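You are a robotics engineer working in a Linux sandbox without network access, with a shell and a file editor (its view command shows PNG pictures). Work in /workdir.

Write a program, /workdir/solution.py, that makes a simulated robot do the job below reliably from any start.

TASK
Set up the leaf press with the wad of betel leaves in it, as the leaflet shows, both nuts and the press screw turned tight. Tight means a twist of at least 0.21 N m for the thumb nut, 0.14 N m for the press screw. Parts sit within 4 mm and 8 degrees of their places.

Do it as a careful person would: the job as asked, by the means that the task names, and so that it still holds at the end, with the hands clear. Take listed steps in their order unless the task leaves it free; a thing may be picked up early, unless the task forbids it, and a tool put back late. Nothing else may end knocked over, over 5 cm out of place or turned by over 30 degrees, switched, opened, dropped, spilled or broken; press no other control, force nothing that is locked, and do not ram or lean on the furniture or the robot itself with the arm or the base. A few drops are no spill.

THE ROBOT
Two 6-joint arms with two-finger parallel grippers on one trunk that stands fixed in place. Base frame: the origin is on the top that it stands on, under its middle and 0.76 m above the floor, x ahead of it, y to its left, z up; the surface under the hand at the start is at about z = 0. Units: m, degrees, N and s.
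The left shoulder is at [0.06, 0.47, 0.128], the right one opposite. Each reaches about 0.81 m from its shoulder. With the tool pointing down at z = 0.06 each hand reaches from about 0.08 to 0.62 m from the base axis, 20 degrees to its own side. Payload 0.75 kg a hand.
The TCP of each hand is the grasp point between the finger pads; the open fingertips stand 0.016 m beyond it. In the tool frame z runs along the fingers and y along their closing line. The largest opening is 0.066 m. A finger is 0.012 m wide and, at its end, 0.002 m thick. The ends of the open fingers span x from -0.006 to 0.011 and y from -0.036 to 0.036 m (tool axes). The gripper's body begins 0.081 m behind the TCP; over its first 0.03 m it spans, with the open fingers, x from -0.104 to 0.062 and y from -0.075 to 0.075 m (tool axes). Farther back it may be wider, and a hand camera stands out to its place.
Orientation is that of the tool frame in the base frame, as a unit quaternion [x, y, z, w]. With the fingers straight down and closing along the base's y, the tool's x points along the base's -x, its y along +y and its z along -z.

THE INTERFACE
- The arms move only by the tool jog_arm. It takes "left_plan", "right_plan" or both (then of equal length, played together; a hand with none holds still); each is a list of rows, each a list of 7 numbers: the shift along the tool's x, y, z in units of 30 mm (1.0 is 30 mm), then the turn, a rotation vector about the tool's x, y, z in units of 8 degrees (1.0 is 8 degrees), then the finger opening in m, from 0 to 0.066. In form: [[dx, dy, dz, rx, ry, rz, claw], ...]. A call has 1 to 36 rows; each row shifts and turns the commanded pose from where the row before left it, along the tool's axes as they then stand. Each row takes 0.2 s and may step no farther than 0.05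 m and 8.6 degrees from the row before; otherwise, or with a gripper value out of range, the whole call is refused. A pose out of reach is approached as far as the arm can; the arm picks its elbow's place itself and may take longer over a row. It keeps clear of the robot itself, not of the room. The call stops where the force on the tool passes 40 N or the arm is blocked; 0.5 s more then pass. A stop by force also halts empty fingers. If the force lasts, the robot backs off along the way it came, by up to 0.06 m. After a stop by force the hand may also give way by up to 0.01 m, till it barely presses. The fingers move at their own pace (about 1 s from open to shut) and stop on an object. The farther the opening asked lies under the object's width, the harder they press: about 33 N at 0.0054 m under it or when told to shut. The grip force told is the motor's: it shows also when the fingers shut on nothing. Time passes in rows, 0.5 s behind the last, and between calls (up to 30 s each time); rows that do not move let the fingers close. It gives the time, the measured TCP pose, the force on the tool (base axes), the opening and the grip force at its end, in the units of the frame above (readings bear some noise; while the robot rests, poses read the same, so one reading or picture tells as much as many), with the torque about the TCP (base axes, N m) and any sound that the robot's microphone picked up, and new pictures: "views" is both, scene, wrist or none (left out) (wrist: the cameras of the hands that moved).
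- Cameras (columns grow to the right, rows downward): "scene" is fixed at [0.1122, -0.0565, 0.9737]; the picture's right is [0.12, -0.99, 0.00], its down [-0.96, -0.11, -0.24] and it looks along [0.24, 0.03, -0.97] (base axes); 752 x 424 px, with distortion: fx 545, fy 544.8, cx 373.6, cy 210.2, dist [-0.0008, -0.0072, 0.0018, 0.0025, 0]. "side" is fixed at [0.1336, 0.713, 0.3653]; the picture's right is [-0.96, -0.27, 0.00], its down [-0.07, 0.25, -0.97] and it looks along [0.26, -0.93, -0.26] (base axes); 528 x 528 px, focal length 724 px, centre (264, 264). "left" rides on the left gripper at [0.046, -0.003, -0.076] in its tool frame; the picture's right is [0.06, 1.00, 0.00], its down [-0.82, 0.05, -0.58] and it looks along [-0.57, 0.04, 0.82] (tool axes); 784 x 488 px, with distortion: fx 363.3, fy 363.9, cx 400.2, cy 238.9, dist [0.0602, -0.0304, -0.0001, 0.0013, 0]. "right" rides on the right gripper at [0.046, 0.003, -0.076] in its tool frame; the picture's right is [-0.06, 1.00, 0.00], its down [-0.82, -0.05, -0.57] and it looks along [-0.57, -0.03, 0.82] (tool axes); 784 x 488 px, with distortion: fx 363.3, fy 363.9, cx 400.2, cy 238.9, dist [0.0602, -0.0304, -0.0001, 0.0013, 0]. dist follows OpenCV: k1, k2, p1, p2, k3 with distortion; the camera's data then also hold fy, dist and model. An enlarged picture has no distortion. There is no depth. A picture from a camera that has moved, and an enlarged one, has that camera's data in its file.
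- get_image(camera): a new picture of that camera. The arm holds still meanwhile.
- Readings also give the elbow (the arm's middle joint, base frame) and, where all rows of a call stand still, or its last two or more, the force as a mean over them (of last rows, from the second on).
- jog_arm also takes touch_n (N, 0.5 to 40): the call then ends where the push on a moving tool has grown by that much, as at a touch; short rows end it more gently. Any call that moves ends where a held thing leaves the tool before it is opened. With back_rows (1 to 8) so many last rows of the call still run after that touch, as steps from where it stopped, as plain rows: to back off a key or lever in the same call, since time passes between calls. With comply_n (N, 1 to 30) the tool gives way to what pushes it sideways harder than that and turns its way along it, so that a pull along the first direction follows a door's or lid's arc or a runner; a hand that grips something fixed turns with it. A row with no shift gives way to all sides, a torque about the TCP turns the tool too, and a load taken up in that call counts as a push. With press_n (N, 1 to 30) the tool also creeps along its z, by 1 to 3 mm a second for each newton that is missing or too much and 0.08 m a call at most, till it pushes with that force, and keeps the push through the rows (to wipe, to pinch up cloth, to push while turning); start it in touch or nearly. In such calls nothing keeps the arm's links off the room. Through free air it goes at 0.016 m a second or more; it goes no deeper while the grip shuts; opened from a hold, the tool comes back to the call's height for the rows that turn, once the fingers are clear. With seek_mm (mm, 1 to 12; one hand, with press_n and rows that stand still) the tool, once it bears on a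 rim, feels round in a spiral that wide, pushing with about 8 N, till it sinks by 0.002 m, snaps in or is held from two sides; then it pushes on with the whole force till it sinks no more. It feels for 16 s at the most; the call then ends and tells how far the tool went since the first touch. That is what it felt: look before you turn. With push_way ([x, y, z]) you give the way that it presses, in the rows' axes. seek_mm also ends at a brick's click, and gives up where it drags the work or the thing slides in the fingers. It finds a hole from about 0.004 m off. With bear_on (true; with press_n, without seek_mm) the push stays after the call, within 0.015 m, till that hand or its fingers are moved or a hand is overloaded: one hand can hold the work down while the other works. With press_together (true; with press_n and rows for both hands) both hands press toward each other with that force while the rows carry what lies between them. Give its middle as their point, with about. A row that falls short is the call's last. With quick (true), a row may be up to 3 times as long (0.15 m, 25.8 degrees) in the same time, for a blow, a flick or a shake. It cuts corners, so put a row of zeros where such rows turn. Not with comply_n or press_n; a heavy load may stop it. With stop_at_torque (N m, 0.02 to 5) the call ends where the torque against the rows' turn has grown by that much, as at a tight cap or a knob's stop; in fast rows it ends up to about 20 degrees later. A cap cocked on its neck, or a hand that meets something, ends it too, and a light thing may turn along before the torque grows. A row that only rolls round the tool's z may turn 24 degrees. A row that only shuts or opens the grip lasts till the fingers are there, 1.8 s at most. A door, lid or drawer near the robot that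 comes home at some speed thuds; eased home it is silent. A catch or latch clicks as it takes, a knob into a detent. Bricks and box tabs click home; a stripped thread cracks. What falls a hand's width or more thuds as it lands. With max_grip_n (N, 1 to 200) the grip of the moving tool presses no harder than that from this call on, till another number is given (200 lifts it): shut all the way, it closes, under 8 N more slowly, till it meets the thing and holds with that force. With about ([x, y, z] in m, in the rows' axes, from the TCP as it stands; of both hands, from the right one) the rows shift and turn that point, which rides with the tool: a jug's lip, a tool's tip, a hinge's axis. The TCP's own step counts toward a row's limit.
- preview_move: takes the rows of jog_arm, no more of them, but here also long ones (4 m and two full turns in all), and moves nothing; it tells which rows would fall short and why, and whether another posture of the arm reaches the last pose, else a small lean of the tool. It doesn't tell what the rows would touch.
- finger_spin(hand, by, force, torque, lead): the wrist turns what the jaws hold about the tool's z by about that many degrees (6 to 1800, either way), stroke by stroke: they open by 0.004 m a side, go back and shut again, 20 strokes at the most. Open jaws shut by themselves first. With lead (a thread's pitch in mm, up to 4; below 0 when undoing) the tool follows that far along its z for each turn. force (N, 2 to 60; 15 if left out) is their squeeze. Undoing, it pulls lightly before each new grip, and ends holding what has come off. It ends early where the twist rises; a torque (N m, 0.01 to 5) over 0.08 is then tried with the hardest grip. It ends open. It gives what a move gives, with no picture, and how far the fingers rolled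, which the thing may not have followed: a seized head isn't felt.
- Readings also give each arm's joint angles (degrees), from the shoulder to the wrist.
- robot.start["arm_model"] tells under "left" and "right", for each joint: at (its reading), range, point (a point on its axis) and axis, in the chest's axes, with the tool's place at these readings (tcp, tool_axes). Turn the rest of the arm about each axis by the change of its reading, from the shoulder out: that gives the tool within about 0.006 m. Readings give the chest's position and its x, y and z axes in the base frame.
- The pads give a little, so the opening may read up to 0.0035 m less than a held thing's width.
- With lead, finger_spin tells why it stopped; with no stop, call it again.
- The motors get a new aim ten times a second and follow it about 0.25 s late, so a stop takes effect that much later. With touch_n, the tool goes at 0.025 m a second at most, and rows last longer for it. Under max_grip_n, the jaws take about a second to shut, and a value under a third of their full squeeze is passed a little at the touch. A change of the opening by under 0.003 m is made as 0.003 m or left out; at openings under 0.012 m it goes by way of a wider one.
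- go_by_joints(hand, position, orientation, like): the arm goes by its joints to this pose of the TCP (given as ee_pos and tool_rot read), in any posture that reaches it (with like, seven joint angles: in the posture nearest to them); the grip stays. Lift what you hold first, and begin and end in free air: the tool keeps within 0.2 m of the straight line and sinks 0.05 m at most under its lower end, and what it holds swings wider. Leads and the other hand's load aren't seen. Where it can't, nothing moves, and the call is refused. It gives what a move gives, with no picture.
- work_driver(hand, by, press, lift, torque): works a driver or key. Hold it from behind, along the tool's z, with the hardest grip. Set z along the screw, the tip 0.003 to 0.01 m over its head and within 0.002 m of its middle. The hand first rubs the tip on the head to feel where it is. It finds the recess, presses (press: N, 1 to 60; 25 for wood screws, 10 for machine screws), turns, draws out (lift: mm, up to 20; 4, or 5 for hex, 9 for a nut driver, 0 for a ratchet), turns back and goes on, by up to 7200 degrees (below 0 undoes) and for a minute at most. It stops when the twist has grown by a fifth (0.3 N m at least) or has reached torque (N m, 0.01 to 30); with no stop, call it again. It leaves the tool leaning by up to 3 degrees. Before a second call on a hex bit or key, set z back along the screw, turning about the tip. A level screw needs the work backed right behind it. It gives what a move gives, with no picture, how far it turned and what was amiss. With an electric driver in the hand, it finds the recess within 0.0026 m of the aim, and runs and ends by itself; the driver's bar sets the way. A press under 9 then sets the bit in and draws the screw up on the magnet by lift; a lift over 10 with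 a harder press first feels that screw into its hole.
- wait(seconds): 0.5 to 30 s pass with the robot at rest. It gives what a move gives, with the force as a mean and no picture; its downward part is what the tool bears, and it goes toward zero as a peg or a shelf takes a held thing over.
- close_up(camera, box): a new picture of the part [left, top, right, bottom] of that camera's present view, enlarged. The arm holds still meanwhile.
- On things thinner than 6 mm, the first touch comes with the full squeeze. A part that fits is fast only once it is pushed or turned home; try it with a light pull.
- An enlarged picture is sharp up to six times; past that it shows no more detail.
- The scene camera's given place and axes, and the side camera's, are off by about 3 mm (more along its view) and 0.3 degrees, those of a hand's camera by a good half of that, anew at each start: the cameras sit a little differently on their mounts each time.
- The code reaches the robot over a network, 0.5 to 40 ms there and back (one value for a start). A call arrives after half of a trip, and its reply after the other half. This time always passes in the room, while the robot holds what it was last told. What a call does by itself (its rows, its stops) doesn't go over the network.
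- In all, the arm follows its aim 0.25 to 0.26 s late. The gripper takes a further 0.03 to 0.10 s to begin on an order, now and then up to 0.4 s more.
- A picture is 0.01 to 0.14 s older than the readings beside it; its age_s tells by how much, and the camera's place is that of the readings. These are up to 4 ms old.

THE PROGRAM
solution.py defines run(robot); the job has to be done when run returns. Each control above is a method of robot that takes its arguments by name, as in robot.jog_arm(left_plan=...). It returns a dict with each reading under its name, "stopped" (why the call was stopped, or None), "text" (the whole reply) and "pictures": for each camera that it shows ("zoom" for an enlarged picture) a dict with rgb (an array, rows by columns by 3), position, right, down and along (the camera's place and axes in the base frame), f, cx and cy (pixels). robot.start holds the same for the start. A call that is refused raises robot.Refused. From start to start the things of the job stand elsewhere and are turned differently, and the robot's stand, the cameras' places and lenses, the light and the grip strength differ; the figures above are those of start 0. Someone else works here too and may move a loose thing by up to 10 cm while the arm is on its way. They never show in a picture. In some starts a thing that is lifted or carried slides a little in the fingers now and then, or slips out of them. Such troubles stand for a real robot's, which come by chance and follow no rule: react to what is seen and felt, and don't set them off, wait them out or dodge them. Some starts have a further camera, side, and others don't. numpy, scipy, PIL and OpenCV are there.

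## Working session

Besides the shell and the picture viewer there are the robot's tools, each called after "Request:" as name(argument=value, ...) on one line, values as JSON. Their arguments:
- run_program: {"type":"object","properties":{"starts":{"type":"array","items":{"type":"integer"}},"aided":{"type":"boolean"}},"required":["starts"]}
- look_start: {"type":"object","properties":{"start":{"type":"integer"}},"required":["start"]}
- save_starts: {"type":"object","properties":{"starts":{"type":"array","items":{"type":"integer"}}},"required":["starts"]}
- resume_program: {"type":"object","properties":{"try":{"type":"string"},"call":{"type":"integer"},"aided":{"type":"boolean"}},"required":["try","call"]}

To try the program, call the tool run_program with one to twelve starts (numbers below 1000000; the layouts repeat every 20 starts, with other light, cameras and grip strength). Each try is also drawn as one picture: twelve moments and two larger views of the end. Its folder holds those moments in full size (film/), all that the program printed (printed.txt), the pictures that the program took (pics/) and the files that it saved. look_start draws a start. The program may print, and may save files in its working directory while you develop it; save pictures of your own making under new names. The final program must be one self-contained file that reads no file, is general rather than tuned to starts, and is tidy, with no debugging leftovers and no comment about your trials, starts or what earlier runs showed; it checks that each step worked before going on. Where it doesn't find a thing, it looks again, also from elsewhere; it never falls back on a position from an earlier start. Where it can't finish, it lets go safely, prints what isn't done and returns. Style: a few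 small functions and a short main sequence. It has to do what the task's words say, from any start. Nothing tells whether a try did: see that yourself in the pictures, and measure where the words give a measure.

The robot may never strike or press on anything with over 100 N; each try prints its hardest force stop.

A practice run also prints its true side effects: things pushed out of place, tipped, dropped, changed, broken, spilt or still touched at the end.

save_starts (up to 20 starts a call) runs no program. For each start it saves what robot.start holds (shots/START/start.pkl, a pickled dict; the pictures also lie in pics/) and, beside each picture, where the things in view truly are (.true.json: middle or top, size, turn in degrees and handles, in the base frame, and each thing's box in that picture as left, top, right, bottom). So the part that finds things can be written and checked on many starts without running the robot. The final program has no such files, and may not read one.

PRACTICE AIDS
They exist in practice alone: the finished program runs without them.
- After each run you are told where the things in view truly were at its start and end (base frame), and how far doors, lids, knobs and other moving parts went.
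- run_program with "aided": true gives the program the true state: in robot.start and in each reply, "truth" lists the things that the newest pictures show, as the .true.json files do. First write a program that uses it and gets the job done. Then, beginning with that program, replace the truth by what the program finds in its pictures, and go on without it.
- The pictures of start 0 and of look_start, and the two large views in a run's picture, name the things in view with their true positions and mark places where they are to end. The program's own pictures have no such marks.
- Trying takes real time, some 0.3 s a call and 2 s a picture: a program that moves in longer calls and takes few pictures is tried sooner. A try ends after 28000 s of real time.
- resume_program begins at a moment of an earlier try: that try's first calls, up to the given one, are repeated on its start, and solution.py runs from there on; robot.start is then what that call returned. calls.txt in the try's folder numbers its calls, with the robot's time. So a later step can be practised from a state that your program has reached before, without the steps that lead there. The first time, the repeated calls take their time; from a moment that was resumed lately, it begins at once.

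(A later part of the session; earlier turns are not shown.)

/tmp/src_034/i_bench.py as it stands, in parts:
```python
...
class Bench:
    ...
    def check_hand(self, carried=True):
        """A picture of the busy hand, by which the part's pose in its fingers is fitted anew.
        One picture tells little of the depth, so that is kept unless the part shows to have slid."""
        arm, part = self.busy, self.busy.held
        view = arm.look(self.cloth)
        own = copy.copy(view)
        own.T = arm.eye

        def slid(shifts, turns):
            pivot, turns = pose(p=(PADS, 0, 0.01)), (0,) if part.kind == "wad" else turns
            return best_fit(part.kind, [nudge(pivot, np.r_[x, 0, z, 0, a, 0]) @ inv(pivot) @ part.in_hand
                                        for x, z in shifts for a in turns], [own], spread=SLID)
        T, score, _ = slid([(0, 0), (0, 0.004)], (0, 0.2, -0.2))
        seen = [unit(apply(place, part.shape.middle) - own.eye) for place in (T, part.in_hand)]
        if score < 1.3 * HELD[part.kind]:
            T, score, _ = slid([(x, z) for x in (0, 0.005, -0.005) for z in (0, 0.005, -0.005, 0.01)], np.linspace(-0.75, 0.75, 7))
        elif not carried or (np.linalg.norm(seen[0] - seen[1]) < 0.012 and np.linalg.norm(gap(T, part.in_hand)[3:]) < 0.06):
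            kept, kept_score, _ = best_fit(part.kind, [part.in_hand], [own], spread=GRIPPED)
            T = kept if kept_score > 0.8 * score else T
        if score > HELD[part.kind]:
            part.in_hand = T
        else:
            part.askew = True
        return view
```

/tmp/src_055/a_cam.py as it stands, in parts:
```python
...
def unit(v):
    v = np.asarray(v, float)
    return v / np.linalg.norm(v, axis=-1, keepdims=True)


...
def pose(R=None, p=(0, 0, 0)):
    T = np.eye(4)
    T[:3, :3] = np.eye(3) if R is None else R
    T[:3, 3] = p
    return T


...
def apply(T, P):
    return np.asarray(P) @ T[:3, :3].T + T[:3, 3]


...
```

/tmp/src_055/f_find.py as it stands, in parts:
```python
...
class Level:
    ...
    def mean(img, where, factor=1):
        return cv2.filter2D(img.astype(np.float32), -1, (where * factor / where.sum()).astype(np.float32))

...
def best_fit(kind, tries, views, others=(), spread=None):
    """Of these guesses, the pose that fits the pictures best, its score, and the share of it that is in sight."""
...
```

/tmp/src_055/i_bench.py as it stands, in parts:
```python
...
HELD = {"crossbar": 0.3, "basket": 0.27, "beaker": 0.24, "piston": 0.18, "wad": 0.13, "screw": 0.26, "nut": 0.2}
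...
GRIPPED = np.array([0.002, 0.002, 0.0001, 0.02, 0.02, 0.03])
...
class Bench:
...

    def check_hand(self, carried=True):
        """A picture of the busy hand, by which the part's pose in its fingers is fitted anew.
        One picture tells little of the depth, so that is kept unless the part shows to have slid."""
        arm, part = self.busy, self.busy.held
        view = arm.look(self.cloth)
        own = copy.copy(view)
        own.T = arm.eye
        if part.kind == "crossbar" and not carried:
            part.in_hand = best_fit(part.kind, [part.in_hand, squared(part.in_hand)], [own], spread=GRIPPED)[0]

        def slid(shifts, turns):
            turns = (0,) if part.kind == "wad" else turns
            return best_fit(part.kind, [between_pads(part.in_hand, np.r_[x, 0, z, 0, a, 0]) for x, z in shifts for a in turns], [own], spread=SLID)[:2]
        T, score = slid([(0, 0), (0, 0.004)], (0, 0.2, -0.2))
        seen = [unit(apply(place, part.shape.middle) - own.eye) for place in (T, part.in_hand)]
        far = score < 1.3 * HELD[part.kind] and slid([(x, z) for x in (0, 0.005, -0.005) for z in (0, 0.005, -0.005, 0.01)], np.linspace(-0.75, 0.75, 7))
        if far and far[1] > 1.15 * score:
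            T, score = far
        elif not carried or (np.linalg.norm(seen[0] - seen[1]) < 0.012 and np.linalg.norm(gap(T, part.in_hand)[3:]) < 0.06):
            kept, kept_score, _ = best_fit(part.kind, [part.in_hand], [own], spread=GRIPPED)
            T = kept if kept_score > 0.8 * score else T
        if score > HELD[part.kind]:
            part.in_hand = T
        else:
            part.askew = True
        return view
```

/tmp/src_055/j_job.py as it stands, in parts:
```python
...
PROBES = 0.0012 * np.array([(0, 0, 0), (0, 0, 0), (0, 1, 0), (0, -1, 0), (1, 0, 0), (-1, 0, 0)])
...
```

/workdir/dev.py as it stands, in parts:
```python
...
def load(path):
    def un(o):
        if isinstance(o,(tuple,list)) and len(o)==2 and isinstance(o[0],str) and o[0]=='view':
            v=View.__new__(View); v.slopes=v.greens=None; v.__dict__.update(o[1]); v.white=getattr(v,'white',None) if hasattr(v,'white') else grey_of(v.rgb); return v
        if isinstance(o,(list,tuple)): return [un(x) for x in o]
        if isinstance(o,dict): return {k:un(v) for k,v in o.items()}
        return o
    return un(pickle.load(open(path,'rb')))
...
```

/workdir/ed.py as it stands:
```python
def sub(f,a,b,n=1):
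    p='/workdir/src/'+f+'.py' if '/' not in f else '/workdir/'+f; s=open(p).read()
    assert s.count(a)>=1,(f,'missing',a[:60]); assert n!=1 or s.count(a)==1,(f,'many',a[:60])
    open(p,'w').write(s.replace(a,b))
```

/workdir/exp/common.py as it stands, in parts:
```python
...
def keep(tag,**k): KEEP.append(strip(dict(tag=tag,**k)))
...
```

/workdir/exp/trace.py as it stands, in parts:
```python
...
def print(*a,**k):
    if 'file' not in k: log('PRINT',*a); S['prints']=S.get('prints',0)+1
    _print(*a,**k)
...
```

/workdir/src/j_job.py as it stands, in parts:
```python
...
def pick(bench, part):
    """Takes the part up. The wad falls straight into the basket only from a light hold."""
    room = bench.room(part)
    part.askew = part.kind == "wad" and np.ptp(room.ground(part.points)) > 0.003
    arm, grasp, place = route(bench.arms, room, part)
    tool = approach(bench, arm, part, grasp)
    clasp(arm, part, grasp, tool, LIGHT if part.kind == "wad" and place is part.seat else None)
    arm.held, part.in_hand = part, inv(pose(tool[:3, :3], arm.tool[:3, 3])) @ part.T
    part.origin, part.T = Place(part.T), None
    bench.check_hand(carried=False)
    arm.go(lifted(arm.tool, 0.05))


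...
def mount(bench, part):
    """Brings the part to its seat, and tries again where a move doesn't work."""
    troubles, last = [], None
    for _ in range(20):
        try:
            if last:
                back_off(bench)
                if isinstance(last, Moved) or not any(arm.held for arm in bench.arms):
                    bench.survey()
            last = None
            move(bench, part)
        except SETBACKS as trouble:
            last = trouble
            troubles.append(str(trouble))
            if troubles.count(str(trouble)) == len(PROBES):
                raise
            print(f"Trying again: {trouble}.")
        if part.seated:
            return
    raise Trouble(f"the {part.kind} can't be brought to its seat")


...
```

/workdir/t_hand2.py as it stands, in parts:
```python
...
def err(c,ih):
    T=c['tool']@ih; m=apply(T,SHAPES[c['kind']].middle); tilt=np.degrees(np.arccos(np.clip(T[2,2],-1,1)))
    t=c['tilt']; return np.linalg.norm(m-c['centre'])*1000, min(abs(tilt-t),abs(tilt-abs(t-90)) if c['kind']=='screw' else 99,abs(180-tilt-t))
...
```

```bash
cd /workdir && cat > t1.py <<'E'
from t_hand2 import *
C=[c for c in C if not(c['run']=='055_start141' and c['call']>203)]
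def rule(r,w,pen):
    def f(c):
        (T,score),far,kind=c['near'],c['far'],c['kind']
        if far and far[1]/pen>score: T,score=far[0],far[1]/pen
        if c['kept'][1]>(w if kind=='wad' else r)*score: T,score=c['kept'][0],max(score,c['kept'][1])
        return T if score>HELD[kind] else c['ih']
    return f
for n,f in [('old',old)]+[(f'{r} {w} {p}',rule(r,w,p)) for r in(.7,.75,.8,.83,.86,.9) for w,p in((.55,1.15),)]+[(f'.83 {w} {p}',rule(.83,w,p)) for w,p in((.45,1.15),(.65,1.15),(.83,1.15),(.55,1.25))]:
    E=np.array([err(c,f(c)) for c in C]); e=np.minimum(E[:,0],10)
    print(n,f'mean {e.mean():.3f} >3: {(e>3).sum()} >4.5: {(e>4.5).sum()} tilt>4: {(E[:,1]>4).sum()}')
f=rule(.83,.55,1.15)
for c in C:
    e=err(c,f(c))
    if e[0]>4.5 or e[1]>4.5: print(c['run'],c['call'],c['kind'],f"{c['near'][1]:.2f} {c['kept'][1]:.2f} err {e[0]:.1f}/{e[1]:.0f} near",'%.1f/%.0f'%err(c,c['near'][0]))
E
./py t1.py
```

```text
old mean 1.386 >3: 56 >4.5: 34 tilt>4: 12
0.7 0.55 1.15 mean 1.326 >3: 47 >4.5: 24 tilt>4: 8
0.75 0.55 1.15 mean 1.325 >3: 46 >4.5: 24 tilt>4: 8
0.8 0.55 1.15 mean 1.318 >3: 45 >4.5: 23 tilt>4: 8
0.83 0.55 1.15 mean 1.312 >3: 43 >4.5: 23 tilt>4: 8
0.86 0.55 1.15 mean 1.314 >3: 43 >4.5: 23 tilt>4: 8
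0.9 0.55 1.15 mean 1.326 >3: 45 >4.5: 22 tilt>4: 9
.83 0.45 1.15 mean 1.312 >3: 43 >4.5: 23 tilt>4: 8
.83 0.65 1.15 mean 1.323 >3: 45 >4.5: 25 tilt>4: 8
.83 0.83 1.15 mean 1.332 >3: 46 >4.5: 26 tilt>4: 8
.83 0.55 1.25 mean 1.312 >3: 43 >4.5: 23 tilt>4: 8
025_start26 118 wad 0.33 0.31 err 2.2/23 near 3.1/23
025_start26 123 wad 0.34 0.32 err 3.1/23 near 3.8/23
033_start59 119 wad 0.32 0.30 err 5.7/0 near 6.1/0
034_start44 127 wad 0.40 0.37 err 5.3/1 near 7.9/1
034_start44 132 wad 0.34 0.34 err 5.6/0 near 6.2/0
034_start92 630 screw 0.42 0.39 err 4.5/1 near 1.7/0
034_start92 634 screw 0.42 0.37 err 4.8/1 near 3.2/0
051_start123 155 wad 0.32 0.32 err 6.4/0 near 6.2/0
051_start123 158 wad 0.27 0.25 err 5.3/1 near 4.5/1
053_start144 291 crossbar 0.49 0.46 err 4.9/1 near 10.7/1
053_start144 295 crossbar 0.49 0.49 err 10.3/0 near 6.7/0
053_start144 298 crossbar 0.49 0.49 err 10.3/0 near 6.9/0
053_start152 686 screw 0.42 0.37 err 5.7/0 near 2.6/1
053_start154 669 screw 0.23 0.18 err 8.3/2 near 4.5/1
053_start154 674 screw 0.12 0.11 err 8.0/1 near 9.0/9
055_start157 219 crossbar 0.63 0.60 err 7.8/2 near 8.4/2
025_start22 622 screw 0.17 0.16 err 15.5/27 near 14.0/26
025_start22 626 screw 0.19 0.14 err 15.1/26 near 15.2/15
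032_start57 39 beaker 0.53 0.53 err 4.9/0 near 4.8/0
033_start71 110 wad 0.31 0.32 err 6.5/1 near 6.4/1
033_start71 113 wad 0.30 0.30 err 6.2/0 near 6.4/0
033_start77 217 crossbar 0.52 0.52 err 1.8/5 near 1.9/5
033_start77 220 crossbar 0.43 0.43 err 2.6/5 near 2.9/5
034_start97 226 crossbar 0.38 0.32 err 9.1/5 near 13.7/5
051_start122 163 wad 0.31 0.30 err 5.8/1 near 5.5/1
051_start128 159 wad 0.29 0.30 err 6.2/1 near 7.1/1
051_start128 163 wad 0.33 0.26 err 5.9/1 near 5.0/1
```

```bash
cd /workdir && cat > e1.py <<'E'
from ed import sub
sub('i_bench', '''    def check_hand(self, carried=True):
        """A picture of the busy hand, by which the part's pose in its fingers is fitted anew.
        One picture tells little of the depth, so that is kept unless the part shows to have slid."""''',
'''    def check_hand(self, just_taken=False):
        """A picture of the busy hand, by which the part's pose in its fingers is fitted anew.
        One picture tells little of the depth, least of the wad's, so a slide has to fit clearly better than the known pose."""''')
sub('i_bench', '''if part.kind == "crossbar" and not carried:''', '''if part.kind == "crossbar" and just_taken:''')
s=open('src/i_bench.py').read()
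a=s.index("        seen = [unit(apply(place"); b=s.index("        else:\n            part.askew = True")
s=s[:a]+'''        if score < 1.3 * HELD[part.kind]:
            far, far_score = slid([(x, z) for x in (0, 0.005, -0.005) for z in (0, 0.005, -0.005, 0.01)], np.linspace(-0.75, 0.75, 7))
            T, score = (far, far_score / 1.15) if far_score / 1.15 > score else (T, score)
        kept, kept_score, _ = best_fit(part.kind, [part.in_hand], [own], spread=GRIPPED)
        if max(score, kept_score) > HELD[part.kind]:
            part.in_hand = kept if kept_score > (0.55 if part.kind == "wad" else 0.83) * score else T
'''+s[b:]
open('src/i_bench.py','w').write(s)
sub('j_job','check_hand(carried=False)','check_hand(just_taken=True)')
sub('j_job','''    for _ in range(20):
        try:
            if last:''','''    for _ in range(24):
        try:
            if last:''')
sub('j_job','== len(PROBES):\n                raise','== 9:\n                raise')
E
./py e1.py; grep "PRINT\|MOUNT\|TIGHTEN" runs/055_start159/log.txt | tr '\n' ';'; echo; n=$(grep "missed the nut" runs/055_start159/log.txt | awk '{print $1}');  W=190 ./lg 055_start159 $((n-18)) $((n+1)) | sed 's/; nut.*//'; for r in 141 149 156 157 158 159; do echo $r; grep "drawn\|STROKE\|SETTLES" runs/055_start$r/log.txt | cut -c1-70; done
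```

```text
  9 === MOUNT beaker t 9 cpu 31s; 50 === MOUNT basket t 94 cpu 42s; 69 PRINT Trying again: the basket has slid in the fingers.;102 === MOUNT wad t 153 cpu 55s;163 === MOUNT piston t 228 cpu 74s;245 === MOUNT crossbar t 330 cpu 98s;292 === MOUNT nut t 393 cpu 111s;313 PRINT Trying again: the fingers missed the nut.;370 === TIGHTEN nut;494 === MOUNT nut t 720 cpu 144s;525 PRINT Trying again: the nut doesn't go in.;541 PRINT Trying again: the nut doesn't go in.;567 === TIGHTEN nut;690 === MOUNT screw t 1014 cpu 171s;782 === TIGHTEN screw;
295   travel r look_at [464.2 -252.7 97.0] tilt 17 miss [0.8 -0.6 0.9][-0.3 -0.5 -0.1]
296   look r look_at learnt [0.2 0.3 0.0][0.2 0.2 0.1] | nut [487, -281, 15] y50 t0
296    fit confirm screw 0.32/0.69 [-0.1 0.1 1.3][-1.2 0.1 -0.4] 1
296  inspect nut 0.56 0.56 0.56 0.25 best [483.4 -278.5 8.9] t1 y-0 lost: []
296  route nut right lean 20 h5 SEAT 0.9s
297   travel r approach [479.5 -265.3 62.9] tilt 21 miss [1.5 -0.7 1.9][-0.5 -0.4 -0.2]
298   look r approach learnt [0.1 0.4 -0.0][0.1 -0.0 0.0] | nut [487, -281, 15] y50 t0
298    fit approach nut 0.41/1.00 [-0.7 2.7 1.7][1.4 1.5 0.0] 1
311   ease left 0.5 [0.2 -1.2 -0.1][-0.1 0.0 -0.4] 28.9/0.7/2 24.2/1.0/3 16.9/1.2/2 12.4/0.9/1 5.3/0.9/2 2.9/0.5/2 0.9/1.5/1 2.4/0.9/-4 1.3/0.5/-2 1.5/1.2/1 -0.5/2.5/2 2.4/1.7/-5 0.5/1.1/-3
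313   fingers clasp 0 -> 0.0 8.4 [-0.7 0.4 -0.4][0.1 0.3 -0.1]
313 PRINT Trying again: the fingers missed the nut.
141
150   drawn [-0.3 -0.6 0.8][0.4 -0.1 0.2]
151   drawn [0.4 -4.2 -0.7][-0.7 -0.0 0.1]
151  STROKE [1.0 2.0 -12.0] t0 asked [-1.5 -3.0 0.0] F [-1.6 6.0 5.2]
167   drawn [15.5 7.3 0.1][0.2 0.1 0.2]
167  STROKE [0.0 -2.0 -12.0] t0 asked [15.2 7.6 -12.5] F [-3.0 3.2 -0.
177  SETTLES True seen [0.6 -2.1 8.8] true [1.0 -3.0 -12.0] t0
149
146   drawn [-1.2 -1.3 0.6][0.6 -0.0 -0.0]
146  STROKE [0.0 1.0 -12.0] t0 asked [-0.7 -2.2 0.0] F [3.1 7.3 2.0]
150  SETTLES True seen [-0.7 0.4 8.8] true [-2.0 0.0 -12.0] t0
156
199   drawn [0.2 1.7 0.6][-0.1 0.1 -0.2]
200   drawn [-0.6 4.4 0.0][0.4 -0.7 0.4]
200  STROKE [3.0 -2.0 -4.0] t46 asked [-2.4 3.7 0.0] F [-1.1 -4.3 2.8]
217   drawn [-0.3 -3.0 0.5][0.4 -0.2 -0.2]
218   drawn [-1.3 -3.3 0.1][-0.5 0.2 -0.1]
218  STROKE [1.0 4.0 -12.0] t0 asked [-1.4 -5.2 0.0] F [5.1 8.2 3.2]
235   drawn [1.2 2.3 -0.0][-0.0 -0.0 -0.0]
235  STROKE [-2.0 -4.0 -12.0] t0 asked [1.1 2.4 0.0] F [-4.8 -7.9 3.4]
239  SETTLES True seen [-0.9 -0.9 8.8] true [-1.0 -1.0 -12.0] t0
157
144  SETTLES True seen [-1.2 0.6 8.8] true [-1.0 2.0 -12.0] t0
158
144   drawn [0.2 -1.0 0.4][-0.1 -0.0 -0.1]
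145   drawn [3.1 -0.5 0.1][-0.5 -0.4 0.0]
145  STROKE [-3.0 -1.0 -12.0] t0 asked [2.5 0.8 0.0] F [-1.4 1.0 1.2]
149  SETTLES True seen [-0.7 -1.5 8.8] true [-1.0 -1.0 -12.0] t0
159
158   drawn [-0.5 -1.7 -0.0][-0.3 -0.4 0.3]
159   drawn [-2.8 0.8 1.0][0.9 0.6 -0.2]
159  STROKE [4.0 1.0 -12.0] t0 asked [-2.7 -1.4 0.0] F [-2.7 11.0 -0.7
163  SETTLES True seen [0.3 1.3 8.8] true [1.0 0.0 -12.0] t0
```

```bash
cd /workdir && W=330 ./lg 055_start159 313 335 | grep "survey\|look " | sed 's/frame.*crossbar \[/[/' | head -4; cat > t1.py <<'E'
import pickle,glob,numpy as np
NAMES={'leaf press frame':'frame','juice beaker':'beaker','strainer basket':'basket','betel leaf wad':'wad','piston':'piston'}
for f in sorted(glob.glob('runs/0[3-5]*/keep.pkl')):
    if 'MOUNT beaker' not in open(f.replace('keep.pkl','log.txt')).read(): continue
    K=pickle.load(open(f,'rb')); best=None; hist=[]
    for k in K:
        t={NAMES.get(t['name']):np.array(t['centre'])*1000 for t in k['truth']}
        if all(n in t for n in('frame','beaker','basket')) and t['basket'][2]<64 and t['basket'][2]>62:
            d=tuple(np.round((t['basket']-t['frame'])[:2]).astype(int).tolist())
            if not hist or np.hypot(*np.subtract(d,hist[-1][1]))>1.5: hist.append((k['call'],d))
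        if all(n in t for n in NAMES.values()): best=t
    if best is None: continue
    n=lambda a,b:np.linalg.norm((best[a]-best[b])[:2])
    print(f[5:-9],'vs frame: be %.1f ba %.1f wad %.1f pi %.1f | ba-be %.1f wad-ba %.1f'%(n('beaker','frame'),n('basket','frame'),n('wad','frame'),n('piston','frame'),n('basket','beaker'),n('wad','basket')),hist if len(hist)>1 else '')
E
./py t1.py
```

```text
324  survey mount [249, -59, 124] y80 t0; nut [474, -222, 15] y53 t0; nut [279, -188, 15] y114 t0; screw [398, -217, 29] y141 t90
327   look r look_at learnt [0.4 -0.6 -0.0][-0.1 -0.1 0.0] | nut [474, -222, 15] y53 t0; nut [279, -188, 15] y114 t0
329   look r look_at learnt [-0.1 -0.3 -0.3][0.0 0.0 -0.2] | nut [474, -222, 15] y53 t0; nut [279, -188, 15] y114 t0
331   look r approach learnt [0.0 0.1 -0.4][0.0 0.1 -0.1] | nut [474, -222, 15] y53 t0; nut [279, -188, 15] y114 t0
032_start49 vs frame: be 1.0 ba 2.0 wad 2.2 pi 3.0 | ba-be 1.0 wad-ba 1.0 
032_start50 vs frame: be 1.4 ba 2.0 wad 5.8 pi 2.0 | ba-be 1.4 wad-ba 4.2 
032_start51 vs frame: be 1.0 ba 1.0 wad 2.2 pi 1.4 | ba-be 1.4 wad-ba 2.0 
032_start52 vs frame: be 205.4 ba 151.0 wad 238.0 pi 251.7 | ba-be 108.5 wad-ba 106.0 
032_start54 vs frame: be 1.4 ba 2.0 wad 1.4 pi 1.4 | ba-be 1.4 wad-ba 3.2 [(91, (1, 1)), (193, (-2, 0))]
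032_start57 vs frame: be 0.0 ba 0.0 wad 5.1 pi 0.0 | ba-be 0.0 wad-ba 5.1 
033_start55 vs frame: be 1.0 ba 1.0 wad 2.8 pi 1.0 | ba-be 1.4 wad-ba 3.6 
033_start58 vs frame: be 1.0 ba 1.4 wad 3.0 pi 1.4 | ba-be 1.0 wad-ba 4.1 
033_start59 vs frame: be 2.0 ba 3.0 wad 3.0 pi 3.2 | ba-be 1.0 wad-ba 0.0 
033_start71 vs frame: be 1.4 ba 1.0 wad 3.0 pi 0.0 | ba-be 1.0 wad-ba 3.2 
033_start72 vs frame: be 2.0 ba 2.0 wad 2.2 pi 3.0 | ba-be 0.0 wad-ba 4.1 [(186, (-1, -1)), (223, (0, -3)), (655, (0, -1))]
033_start77 vs frame: be 0.0 ba 1.0 wad 1.4 pi 1.4 | ba-be 1.0 wad-ba 1.0 
034_start44 vs frame: be 0.0 ba 1.0 wad 1.4 pi 2.0 | ba-be 1.0 wad-ba 1.0 
034_start47 vs frame: be 1.0 ba 1.0 wad 3.6 pi 0.0 | ba-be 0.0 wad-ba 2.8 [(100, (0, 0)), (139, (1, 3)), (530, (-1, -1))]
034_start78 vs frame: be 1.4 ba 2.2 wad 5.8 pi 2.8 | ba-be 1.0 wad-ba 4.1 
034_start91 vs frame: be 1.0 ba 2.2 wad 4.1 pi 4.2 | ba-be 1.4 wad-ba 5.8 [(92, (1, 1)), (218, (0, 3)), (631, (2, 1)), (755, (2, -1))]
034_start92 vs frame: be 0.0 ba 1.0 wad 5.1 pi 1.4 | ba-be 1.0 wad-ba 5.0 
034_start97 vs frame: be 0.0 ba 1.0 wad 4.2 pi 2.0 | ba-be 1.0 wad-ba 3.6 
039_start100 vs frame: be 1.4 ba 1.0 wad 2.0 pi 1.0 | ba-be 1.0 wad-ba 3.0 
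039_start101 vs frame: be 0.0 ba 1.0 wad 2.2 pi 1.4 | ba-be 1.0 wad-ba 2.0 
039_start109 vs frame: be 2.0 ba 1.4 wad 5.1 pi 1.4 | ba-be 1.4 wad-ba 4.0 
039_start111 vs frame: be 0.0 ba 1.0 wad 3.6 pi 1.4 | ba-be 1.0 wad-ba 2.8 
039_start116 vs frame: be 1.4 ba 2.2 wad 4.5 pi 1.4 | ba-be 1.0 wad-ba 2.2 [(139, (0, 0)), (392, (1, 2))]
039_start117 vs frame: be 2.0 ba 1.4 wad 2.0 pi 1.4 | ba-be 1.4 wad-ba 3.2 
051_start122 vs frame: be 1.4 ba 1.4 wad 2.0 pi 1.4 | ba-be 0.0 wad-ba 3.2 
051_start123 vs frame: be 1.0 ba 1.4 wad 4.2 pi 2.2 | ba-be 1.0 wad-ba 2.8 
051_start125 vs frame: be 1.4 ba 1.4 wad 2.2 pi 1.4 | ba-be 0.0 wad-ba 3.0 
051_start126 vs frame: be 1.0 ba 0.0 wad 197.6 pi 176.4 | ba-be 1.0 wad-ba 197.6 
051_start128 vs frame: be 1.4 ba 2.2 wad 2.8 pi 2.8 | ba-be 1.0 wad-ba 1.0 
051_start130 vs frame: be 0.0 ba 1.0 wad 1.4 pi 1.0 | ba-be 1.0 wad-ba 2.2 
053_start144 vs frame: be 1.0 ba 0.0 wad 3.2 pi 0.0 | ba-be 1.0 wad-ba 3.2 
053_start147 vs frame: be 1.0 ba 0.0 wad 1.0 pi 1.4 | ba-be 1.0 wad-ba 1.0 
053_start152 vs frame: be 1.0 ba 0.0 wad 1.4 pi 0.0 | ba-be 1.0 wad-ba 1.4 
053_start153 vs frame: be 1.0 ba 1.4 wad 2.2 pi 2.8 | ba-be 1.0 wad-ba 3.0 
053_start154 vs frame: be 1.0 ba 1.0 wad 1.0 pi 2.2 | ba-be 0.0 wad-ba 1.4 
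053_start155 vs frame: be 0.0 ba 1.0 wad 2.2 pi 2.0 | ba-be 1.0 wad-ba 1.4 
055_start141 vs frame: be 2.2 ba 3.2 wad 2.0 pi 150.9 | ba-be 1.0 wad-ba 3.2 [(90, (1, 0)), (133, (1, 3))]
055_start149 vs frame: be 0.0 ba 1.0 wad 1.4 pi 0.0 | ba-be 1.0 wad-ba 2.2 [(91, (1, -1)), (130, (1, 1))]
055_start156 vs frame: be 1.4 ba 2.0 wad 1.4 pi 2.0 | ba-be 1.4 wad-ba 1.4 
055_start157 vs frame: be 0.0 ba 1.0 wad 2.2 pi 1.4 | ba-be 1.0 wad-ba 1.4 
055_start158 vs frame: be 1.0 ba 1.4 wad 0.0 pi 0.0 | ba-be 1.0 wad-ba 1.4 
055_start159 vs frame: be 1.4 ba 1.0 wad 1.4 pi 1.0 | ba-be 1.0 wad-ba 1.0 
```

```bash
cd /workdir && ./py - <<'E'
from ed import sub
sub('j_job','> 0.35 * way @ way','> 0.5 * way @ way')
E
cat src/b_map.py src/c_kin.py src/d_shape.py
```

```text
def pattern(rgb, ok, fine, wide):
    """Band-passed brightness with even contrast, blind to light, colour cast and what is not ok."""
    w = ok.astype(np.float32)
    g = np.log(rgb.astype(np.float32).mean(axis=2) + 12)
    mean = lambda a, s: blur(a * w, s) / (blur(w, s) + 1e-4)
    band = (mean(g, fine) - mean(g, wide)) * w
    energy = np.sqrt(mean(band * band, 2 * wide))
    return band / (energy + 0.03), energy


def peak(score):
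    """Place (column, row) and height of the highest score, between pixels; None if it lies on the border."""
    _, top, _, (u, v) = cv2.minMaxLoc(score)
    if not (0 < u < score.shape[1] - 1 and 0 < v < score.shape[0] - 1):
        return None
    s = score[v - 1:v + 2, u - 1:u + 2].astype(float)
    g = np.array([s[1, 2] - s[1, 0], s[2, 1] - s[0, 1]]) / 2
    xy = (s[2, 2] + s[0, 0] - s[0, 2] - s[2, 0]) / 4
    H = np.array([[s[1, 0] + s[1, 2] - 2 * top, xy], [xy, s[0, 1] + s[2, 1] - 2 * top]])
    sharp = np.linalg.eigvalsh(-H)
    if sharp[0] < 0.12 * sharp[1] or sharp[1] <= 0:
        return None
    return np.array([u, v]) - np.clip(np.linalg.solve(H, g), -1, 1), top


class Cloth:
    """The table top as the scene camera shows it; a hand camera finds its true pose on this pattern."""
    CORNER, SIZE, STEP = (-0.06, -0.56), (780, 1120), 0.001

    def __init__(self, views, things):
        total, weight = 0, 1e-6
        for view in views:
            w = (cv2.erode(self.flat(view, view.free), disc(1)) == 255) * view.K[0, 0] ** 6
            total, weight = total + self.flat(view, view.rgb) * w[..., None], weight + w
        self.rgb = (total / weight[..., None]).astype(np.uint8)
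        self.ok = weight > 1
        bare = copy.copy(views[0])
        bare.free = bare.free.copy()
        for thing in things:
            for piece in thing.shape.pieces:
                bare.cover(apply(thing.T, piece), 2)
        plain, empty = self.plain(), self.flat(bare, bare.free) == 255
        self.dishes = np.argwhere(plain & empty)[:, ::-1] * self.STEP + self.CORNER
        self.ok &= empty & (cv2.dilate(cv2.morphologyEx(plain, cv2.MORPH_CLOSE, disc(20)), disc(10)) == 0)
        small = cv2.resize(self.rgb, None, fx=0.5, fy=0.5, interpolation=cv2.INTER_AREA)
        self.layers = {1: (pattern(self.rgb, self.ok, 1.0, 4)[0], self.ok),
                       2: (pattern(small, self.ok[::2, ::2], 1.0, 6)[0], self.ok[::2, ::2])}

    def plain(self):
        """Where large things without the pattern lie: boards, plates, the leaflet, the arms."""
        rough = pattern(self.rgb, self.ok, 0.8, 2)[1]
        calm = cv2.morphologyEx((rough < 0.3 * np.median(rough[self.ok])).astype(np.uint8), cv2.MORPH_OPEN, disc(2))
        mask = np.zeros_like(calm)
        for outline in cv2.findContours(calm, cv2.RETR_EXTERNAL, cv2.CHAIN_APPROX_SIMPLE)[0]:
            if cv2.contourArea(outline) > 500:
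                cv2.drawContours(mask, [outline], -1, 1, -1)
        return mask

    def flat(self, view, img):
        return view.ortho(img, self.CORNER, self.SIZE, self.STEP)

    def matches(self, view, T, level, half, reach, least):
        """Pairs of a point on the table and the pixel that shows it."""
        ref, ref_ok = self.layers[level]
        step = self.STEP * level
        corner = np.array(self.CORNER) + (level - 1) * self.STEP / 2
        soft = blur(view.rgb, max(0.3, 0.4 * step * view.K[0, 0] / T[2, 3] * 0.8))
        img = view.ortho(soft, corner, ref.shape[::-1], step, T=T)
        ok = view.ortho(view.free, corner, ref.shape[::-1], step, T=T) == 255
        v, u = np.mgrid[:ref.shape[0], :ref.shape[1]]
        dx, dy = corner[0] + u * step - T[0, 3], corner[1] + v * step - T[1, 3]
        ok &= (np.hypot(dx, dy) < 2.2 * T[2, 3]) & (dx * T[0, 2] + dy * T[1, 2] > T[2, 3] * T[2, 2])
        cur, energy = pattern(img, ok, 1.0, 2 + 2 * level)
        full = cv2.blur((ok & ref_ok if reach < 8 else ok).astype(np.float32), (2 * half + 1,) * 2) > (0.97 if level == 1 else 0.75)
        use = full & (energy > 0.035)
        apart = max(half // 2, int(np.sqrt(use.sum() / 260)))
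        m, points, pixels = half + reach, [], []
        for r, c in zip(*np.nonzero(use & (u % apart == 0) & (v % apart == 0))):
            if m <= r < ref.shape[0] - m and m <= c < ref.shape[1] - m:
                found = peak(cv2.matchTemplate(ref[r - m:r + m + 1, c - m:c + m + 1],
                                               cur[r - half:r + half + 1, c - half:c + half + 1], cv2.TM_CCOEFF_NORMED))
                if found and found[1] > least:
                    points.append([*(corner + (found[0] - reach + (c, r)) * step), 0])
                    pixels.append([*(corner + np.array([c, r]) * step), 0])
        return np.reshape(points, (-1, 3)), view.project(np.reshape(pixels, (-1, 3)), T)

    def turn_to_fit(self, view, guess):
        """Pairs of points and pixels that agree on one turn of the camera, from a guess that may be some degrees off."""
        P, uv = self.matches(view, guess, 2, 10, int(np.clip(120 * guess[2, 3], 16, 32)), 0.45)
        rays = unit(np.c_[(uv - view.K[:2, 2]) / view.K[[0, 1], [0, 1]], np.ones(len(uv))]) @ guess[:3, :3].T
        aims, best = unit(P - guess[:3, 3]), []
        for pair in np.random.default_rng(0).integers(len(P), size=(150, 2)) if len(P) else ():
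            if rays[pair[0]] @ rays[pair[1]] < 0.995:
                turn = Rotation.align_vectors(aims[pair], rays[pair])[0]
                agree = np.flatnonzero(np.linalg.norm(turn.apply(rays) - aims, axis=1) < 0.025)
                if len(agree) > len(best) and turn.magnitude() < 0.25:
                    best = agree
        return P[best], uv[best]

    def locate(self, view, guess, rough):
        """The camera's true pose, its covariance and the number of spots that bear it out; None if lost."""
        stages = [(0.002, 2, 8, 6), (0.001, 1, 11, 4)] * rough + [(0.0005, 1, 11, 3), (0.0002, 0, 0, 0)]
        x, (P, uv) = np.zeros(6), self.turn_to_fit(view, guess) if rough else self.matches(view, guess, 1, 11, 6, 0.6)
        for noise, level, half, reach in stages:
            if len(P) < 6:
                return None
            scale = view.K[0, 0] * noise / np.linalg.norm(P - guess[:3, 3], axis=1)[:, None]
            miss = lambda x: np.r_[((view.project(P, nudge(guess, x)) - uv) / scale).ravel(), x[:3] / 0.012, x[3:] / 0.15]
            result = least_squares(miss, x, loss="cauchy", x_scale=0.01)
            x = result.x
            if level:
                P, uv = self.matches(view, nudge(guess, x), level, half, reach, 0.6)
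        good = (np.linalg.norm(result.fun[:-6].reshape(-1, 2), axis=1) < 2.5).sum()
        return (nudge(guess, x), 9 * np.linalg.inv(result.jac.T @ result.jac), good) if good >= 10 else None
def turn_z(a):
    return np.array([[np.cos(a), -np.sin(a), 0], [np.sin(a), np.cos(a), 0], [0, 0, 1]])


def turn_y(a):
    return np.array([[np.cos(a), 0, np.sin(a)], [0, 1, 0], [-np.sin(a), 0, np.cos(a)]])


def spun(T, angle):
    return T @ pose(turn_z(angle))


def lifted(T, height):
    return pose(T[:3, :3], T[:3, 3] + UP * height)


def backed(T, distance):
    return T @ pose(p=(0, 0, -distance))


class Linkage:
    """The arm's kinematics in radians, with the elbow up and the wrist bent one way.
    errors: of the six joints' zeros, of the shoulder's place and tilt, and of the hand's place on the wrist."""
    UPPER, FORE, HAND = np.array([0.0595, 0, 0.3]), 0.3, 0.1997
    KINK = np.arctan2(UPPER[0], UPPER[2])
    LIMITS = np.radians([[-170, -100, 14, -165, 12, -168], [170, 68, 170, 165, 123, 168]])

    def __init__(self, shoulder, errors=np.zeros(14)):
        self.shoulder, self.errors = shoulder, errors
        self.base = pose(rot([*errors[9:11], 0]), shoulder + errors[6:9])
        self.hand = errors[11:] + UP * self.HAND

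    def forward(self, q):
        q = q + self.errors[:6]
        waist = turn_z(q[0])
        fore = waist @ turn_y(q[1] + q[2]) @ turn_z(q[3])
        R = fore @ turn_y(q[4]) @ turn_z(q[5])
        return self.base @ pose(R, waist @ turn_y(q[1]) @ self.UPPER + fore[:, 2] * self.FORE + R @ self.hand)

    def solve(self, T):
        """Joint angles for this pose; where it is too far, those of the stretched arm."""
        T = inv(self.base) @ T
        w, upper = T[:3, 3] - T[:3, :3] @ self.hand, np.linalg.norm(self.UPPER)
        bend = np.arccos(min(1, max(-1, (w @ w - upper ** 2 - self.FORE ** 2) / (2 * upper * self.FORE))))
        lean = np.arctan2(np.hypot(*w[:2]), w[2]) - np.arctan2(self.FORE * np.sin(bend), upper + self.FORE * np.cos(bend))
        q = [np.arctan2(w[1], w[0]), lean - self.KINK, bend + self.KINK]
        M = (turn_z(q[0]) @ turn_y(q[1] + q[2])).T @ T[:3, :3]
        return np.array(q + [np.arctan2(M[1, 2], M[0, 2]), np.arctan2(np.hypot(*M[:2, 2]), M[2, 2]), np.arctan2(M[2, 1], -M[2, 0])]) - self.errors[:6]

    def spare(self, q):
        """How far each joint is from its nearer limit."""
        return np.minimum(q - self.LIMITS[0], self.LIMITS[1] - q)
BOX_EDGES = [np.roll(np.diag([1, a, b]), axis, axis=1) for axis in range(3) for a in (1, -1) for b in (1, -1)]


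class Shape:
    """Turned pieces (x of the axis, outline of (radius, z) points) and boxes (lowest corner, highest corner), in mm.
    From the height lobed on, a piece has six lobes. Of a soft shape, and of a well rounded box, only the outline shows."""

    def __init__(self, turned, boxes=(), rounding=0.5, lobed=np.inf, soft=False):
        self.rounding, self.lobed, self.soft = rounding / 1000, lobed / 1000, soft
        self.turned = [(x / 1000, np.array(outline, float) / 1000) for x, outline in turned]
        self.boxes = np.array(boxes, float).reshape(-1, 2, 3) / 1000
        self.tables = []
        for _, outline in self.turned:
            table = np.zeros((1200, 200), np.uint8)
            cv2.fillPoly(table, [np.round((outline + (0, 0.1)) * 4000).astype(np.int32)], 1)
            self.tables.append(cv2.erode(table, disc(1)) > 0)
        self.skin, self.pieces = np.vstack(self.surfaces(0.001)), self.surfaces(0.006)
        self.points = np.vstack(self.pieces)
        self.middle = UP * self.points[:, 2].max() / 2

    def swell(self, angle, z):
        return 1 + 0.072 * np.cos(6 * angle) * (z >= self.lobed)

    def ring(self, x, r, z, angles):
        r = r * self.swell(angles, z)
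        return np.c_[x + r * np.cos(angles), r * np.sin(angles), z + 0 * angles]

    def surfaces(self, spacing):
        """Points all over each piece."""
        pieces = []
        for x, outline in self.turned:
            a = np.linspace(0, 2 * np.pi, 8 + int(2 * np.pi * outline[:, 0].max() / spacing))
            steps = np.vstack([outline[:1]] + [between(p, q, spacing) for p, q in zip(outline, outline[1:])])
            pieces.append(np.vstack([self.ring(x, r, z, a) for r, z in steps]))
        return pieces + [frustum((*lo[:2], *hi[:2], lo[2]), (*lo[:2], *hi[:2], hi[2]), spacing) for lo, hi in self.boxes]

    def inside(self, P):
        row = np.clip((P[..., 2] + 0.1) * 4000 + 0.5, 0, 1199).astype(int)
        hit = np.zeros(P.shape[:-1], bool)
        for (x, _), table in zip(self.turned, self.tables):
            r = np.hypot(P[..., 0] - x, P[..., 1])
            if self.lobed < np.inf:
                r /= self.swell(np.arctan2(P[..., 1], P[..., 0]), P[..., 2])
            hit |= table[row, np.minimum(r * 4000 + 0.5, 199).astype(int)]
        for lo, hi in self.boxes:
            hit |= np.square(P - np.clip(P, lo + self.rounding, hi - self.rounding)).sum(axis=-1) < (self.rounding - 3e-4) ** 2
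        return hit

    def hides(self, P, eye, reach=0.09):
        steps = 0.0008 + reach * np.linspace(0, 1, 48) ** 1.6
        return self.inside(P[:, None] + unit(eye - P)[:, None] * steps[:, None]).any(axis=1)

    def facing(self, x, low, high, angles, eye):
        """Above zero where the band between two points of an outline faces the eye."""
        at, on = (self.ring(x, *(low + high) / 2, angles + step) for step in (0, 0.001))
        return (np.cross(on - at, self.ring(x, *high, angles) - at) * (eye - at)).sum(axis=1)

    def edges(self, eye, spacing):
        """Points on the edges and outlines that the eye sees, and their tangents."""
        points, tangents, lines = [], [], []
        for x, outline in self.turned:
            for i in np.flatnonzero(outline[:, 0] > 0):
                a = np.linspace(0, 2 * np.pi, max(12, int(2 * np.pi * outline[i, 0] / spacing)), endpoint=False)
                if self.soft:
                    a = a[self.facing(x, *outline[i - 1:i + 1], a, eye) * self.facing(x, *outline[i:i + 2], a, eye) < 0]
                points.append(self.ring(x, *outline[i], a))
                tangents.append(unit(self.ring(x, *outline[i], a + 0.001) - points[-1]))
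            for low, high in zip(outline, outline[1:]):
                if high[1] - low[1] > 0.003 and low[0] > 0:
                    a = np.linspace(0, 2 * np.pi, 49)
                    f = self.facing(x, low, high, a, eye)
                    i = np.flatnonzero(f[:-1] * f[1:] < 0)
                    a = a[i] + a[1] * f[i] / (f[i] - f[i + 1])
                    lines += zip(self.ring(x, *low, a), self.ring(x, *high, a))
        for lo, hi in self.boxes:
            half = (hi - lo) / 2 - self.rounding
            for along, a, b in BOX_EDGES:
                at = (lo + hi) / 2 + half * (a + b)
                u, v = (eye - at) @ a, (eye - at) @ b
                if u * v < 0 or (u > 0 and self.rounding < 0.002):
                    at += self.rounding * unit(abs(v) * a + abs(u) * b if u * v < 0 else a + b)
                    lines.append((at - half * along, at + half * along))
        for a, b in np.array(lines):
            n = max(1, int(np.linalg.norm(b - a) / spacing))
            points.append(a + (b - a) * ((np.arange(n) + 0.5) / n)[:, None])
            tangents.append(np.tile(unit(b - a), (n, 1)))
        points, tangents = np.vstack(points), np.vstack(tangents)
        seen = ~self.hides(points, eye)
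        return points[seen], tangents[seen]


class Detail:
    """The edges of a shape close around one point of it."""
    lobed = np.inf

    def __init__(self, shape, middle):
        self.shape, self.middle = shape, middle

    def edges(self, eye, spacing):
        points, tangents = self.shape.edges(eye, spacing / 2)
        close = np.linalg.norm(points - self.middle, axis=1) < 0.016
        return points[close], tangents[close]


def between(a, b, spacing):
    a, b = np.asarray(a, float), np.asarray(b, float)
    return np.linspace(a, b, 2 + int(np.abs(b - a).max() / spacing))


def frustum(first, last, spacing):
    """Points on the body between two level rectangles, each given as (x0, y0, x1, y1, z)."""
    points, layers = [], between(first, last, spacing)
    for i, (x0, y0, x1, y1, z) in enumerate(layers):
        grid = np.stack(np.meshgrid(between(x0, x1, spacing), between(y0, y1, spacing), z), axis=-1)[:, :, 0]
        points += [grid.reshape(-1, 3)] if i in (0, len(layers) - 1) else [grid[0], grid[-1], grid[:, 0], grid[:, -1]]
    return np.vstack(points)
```

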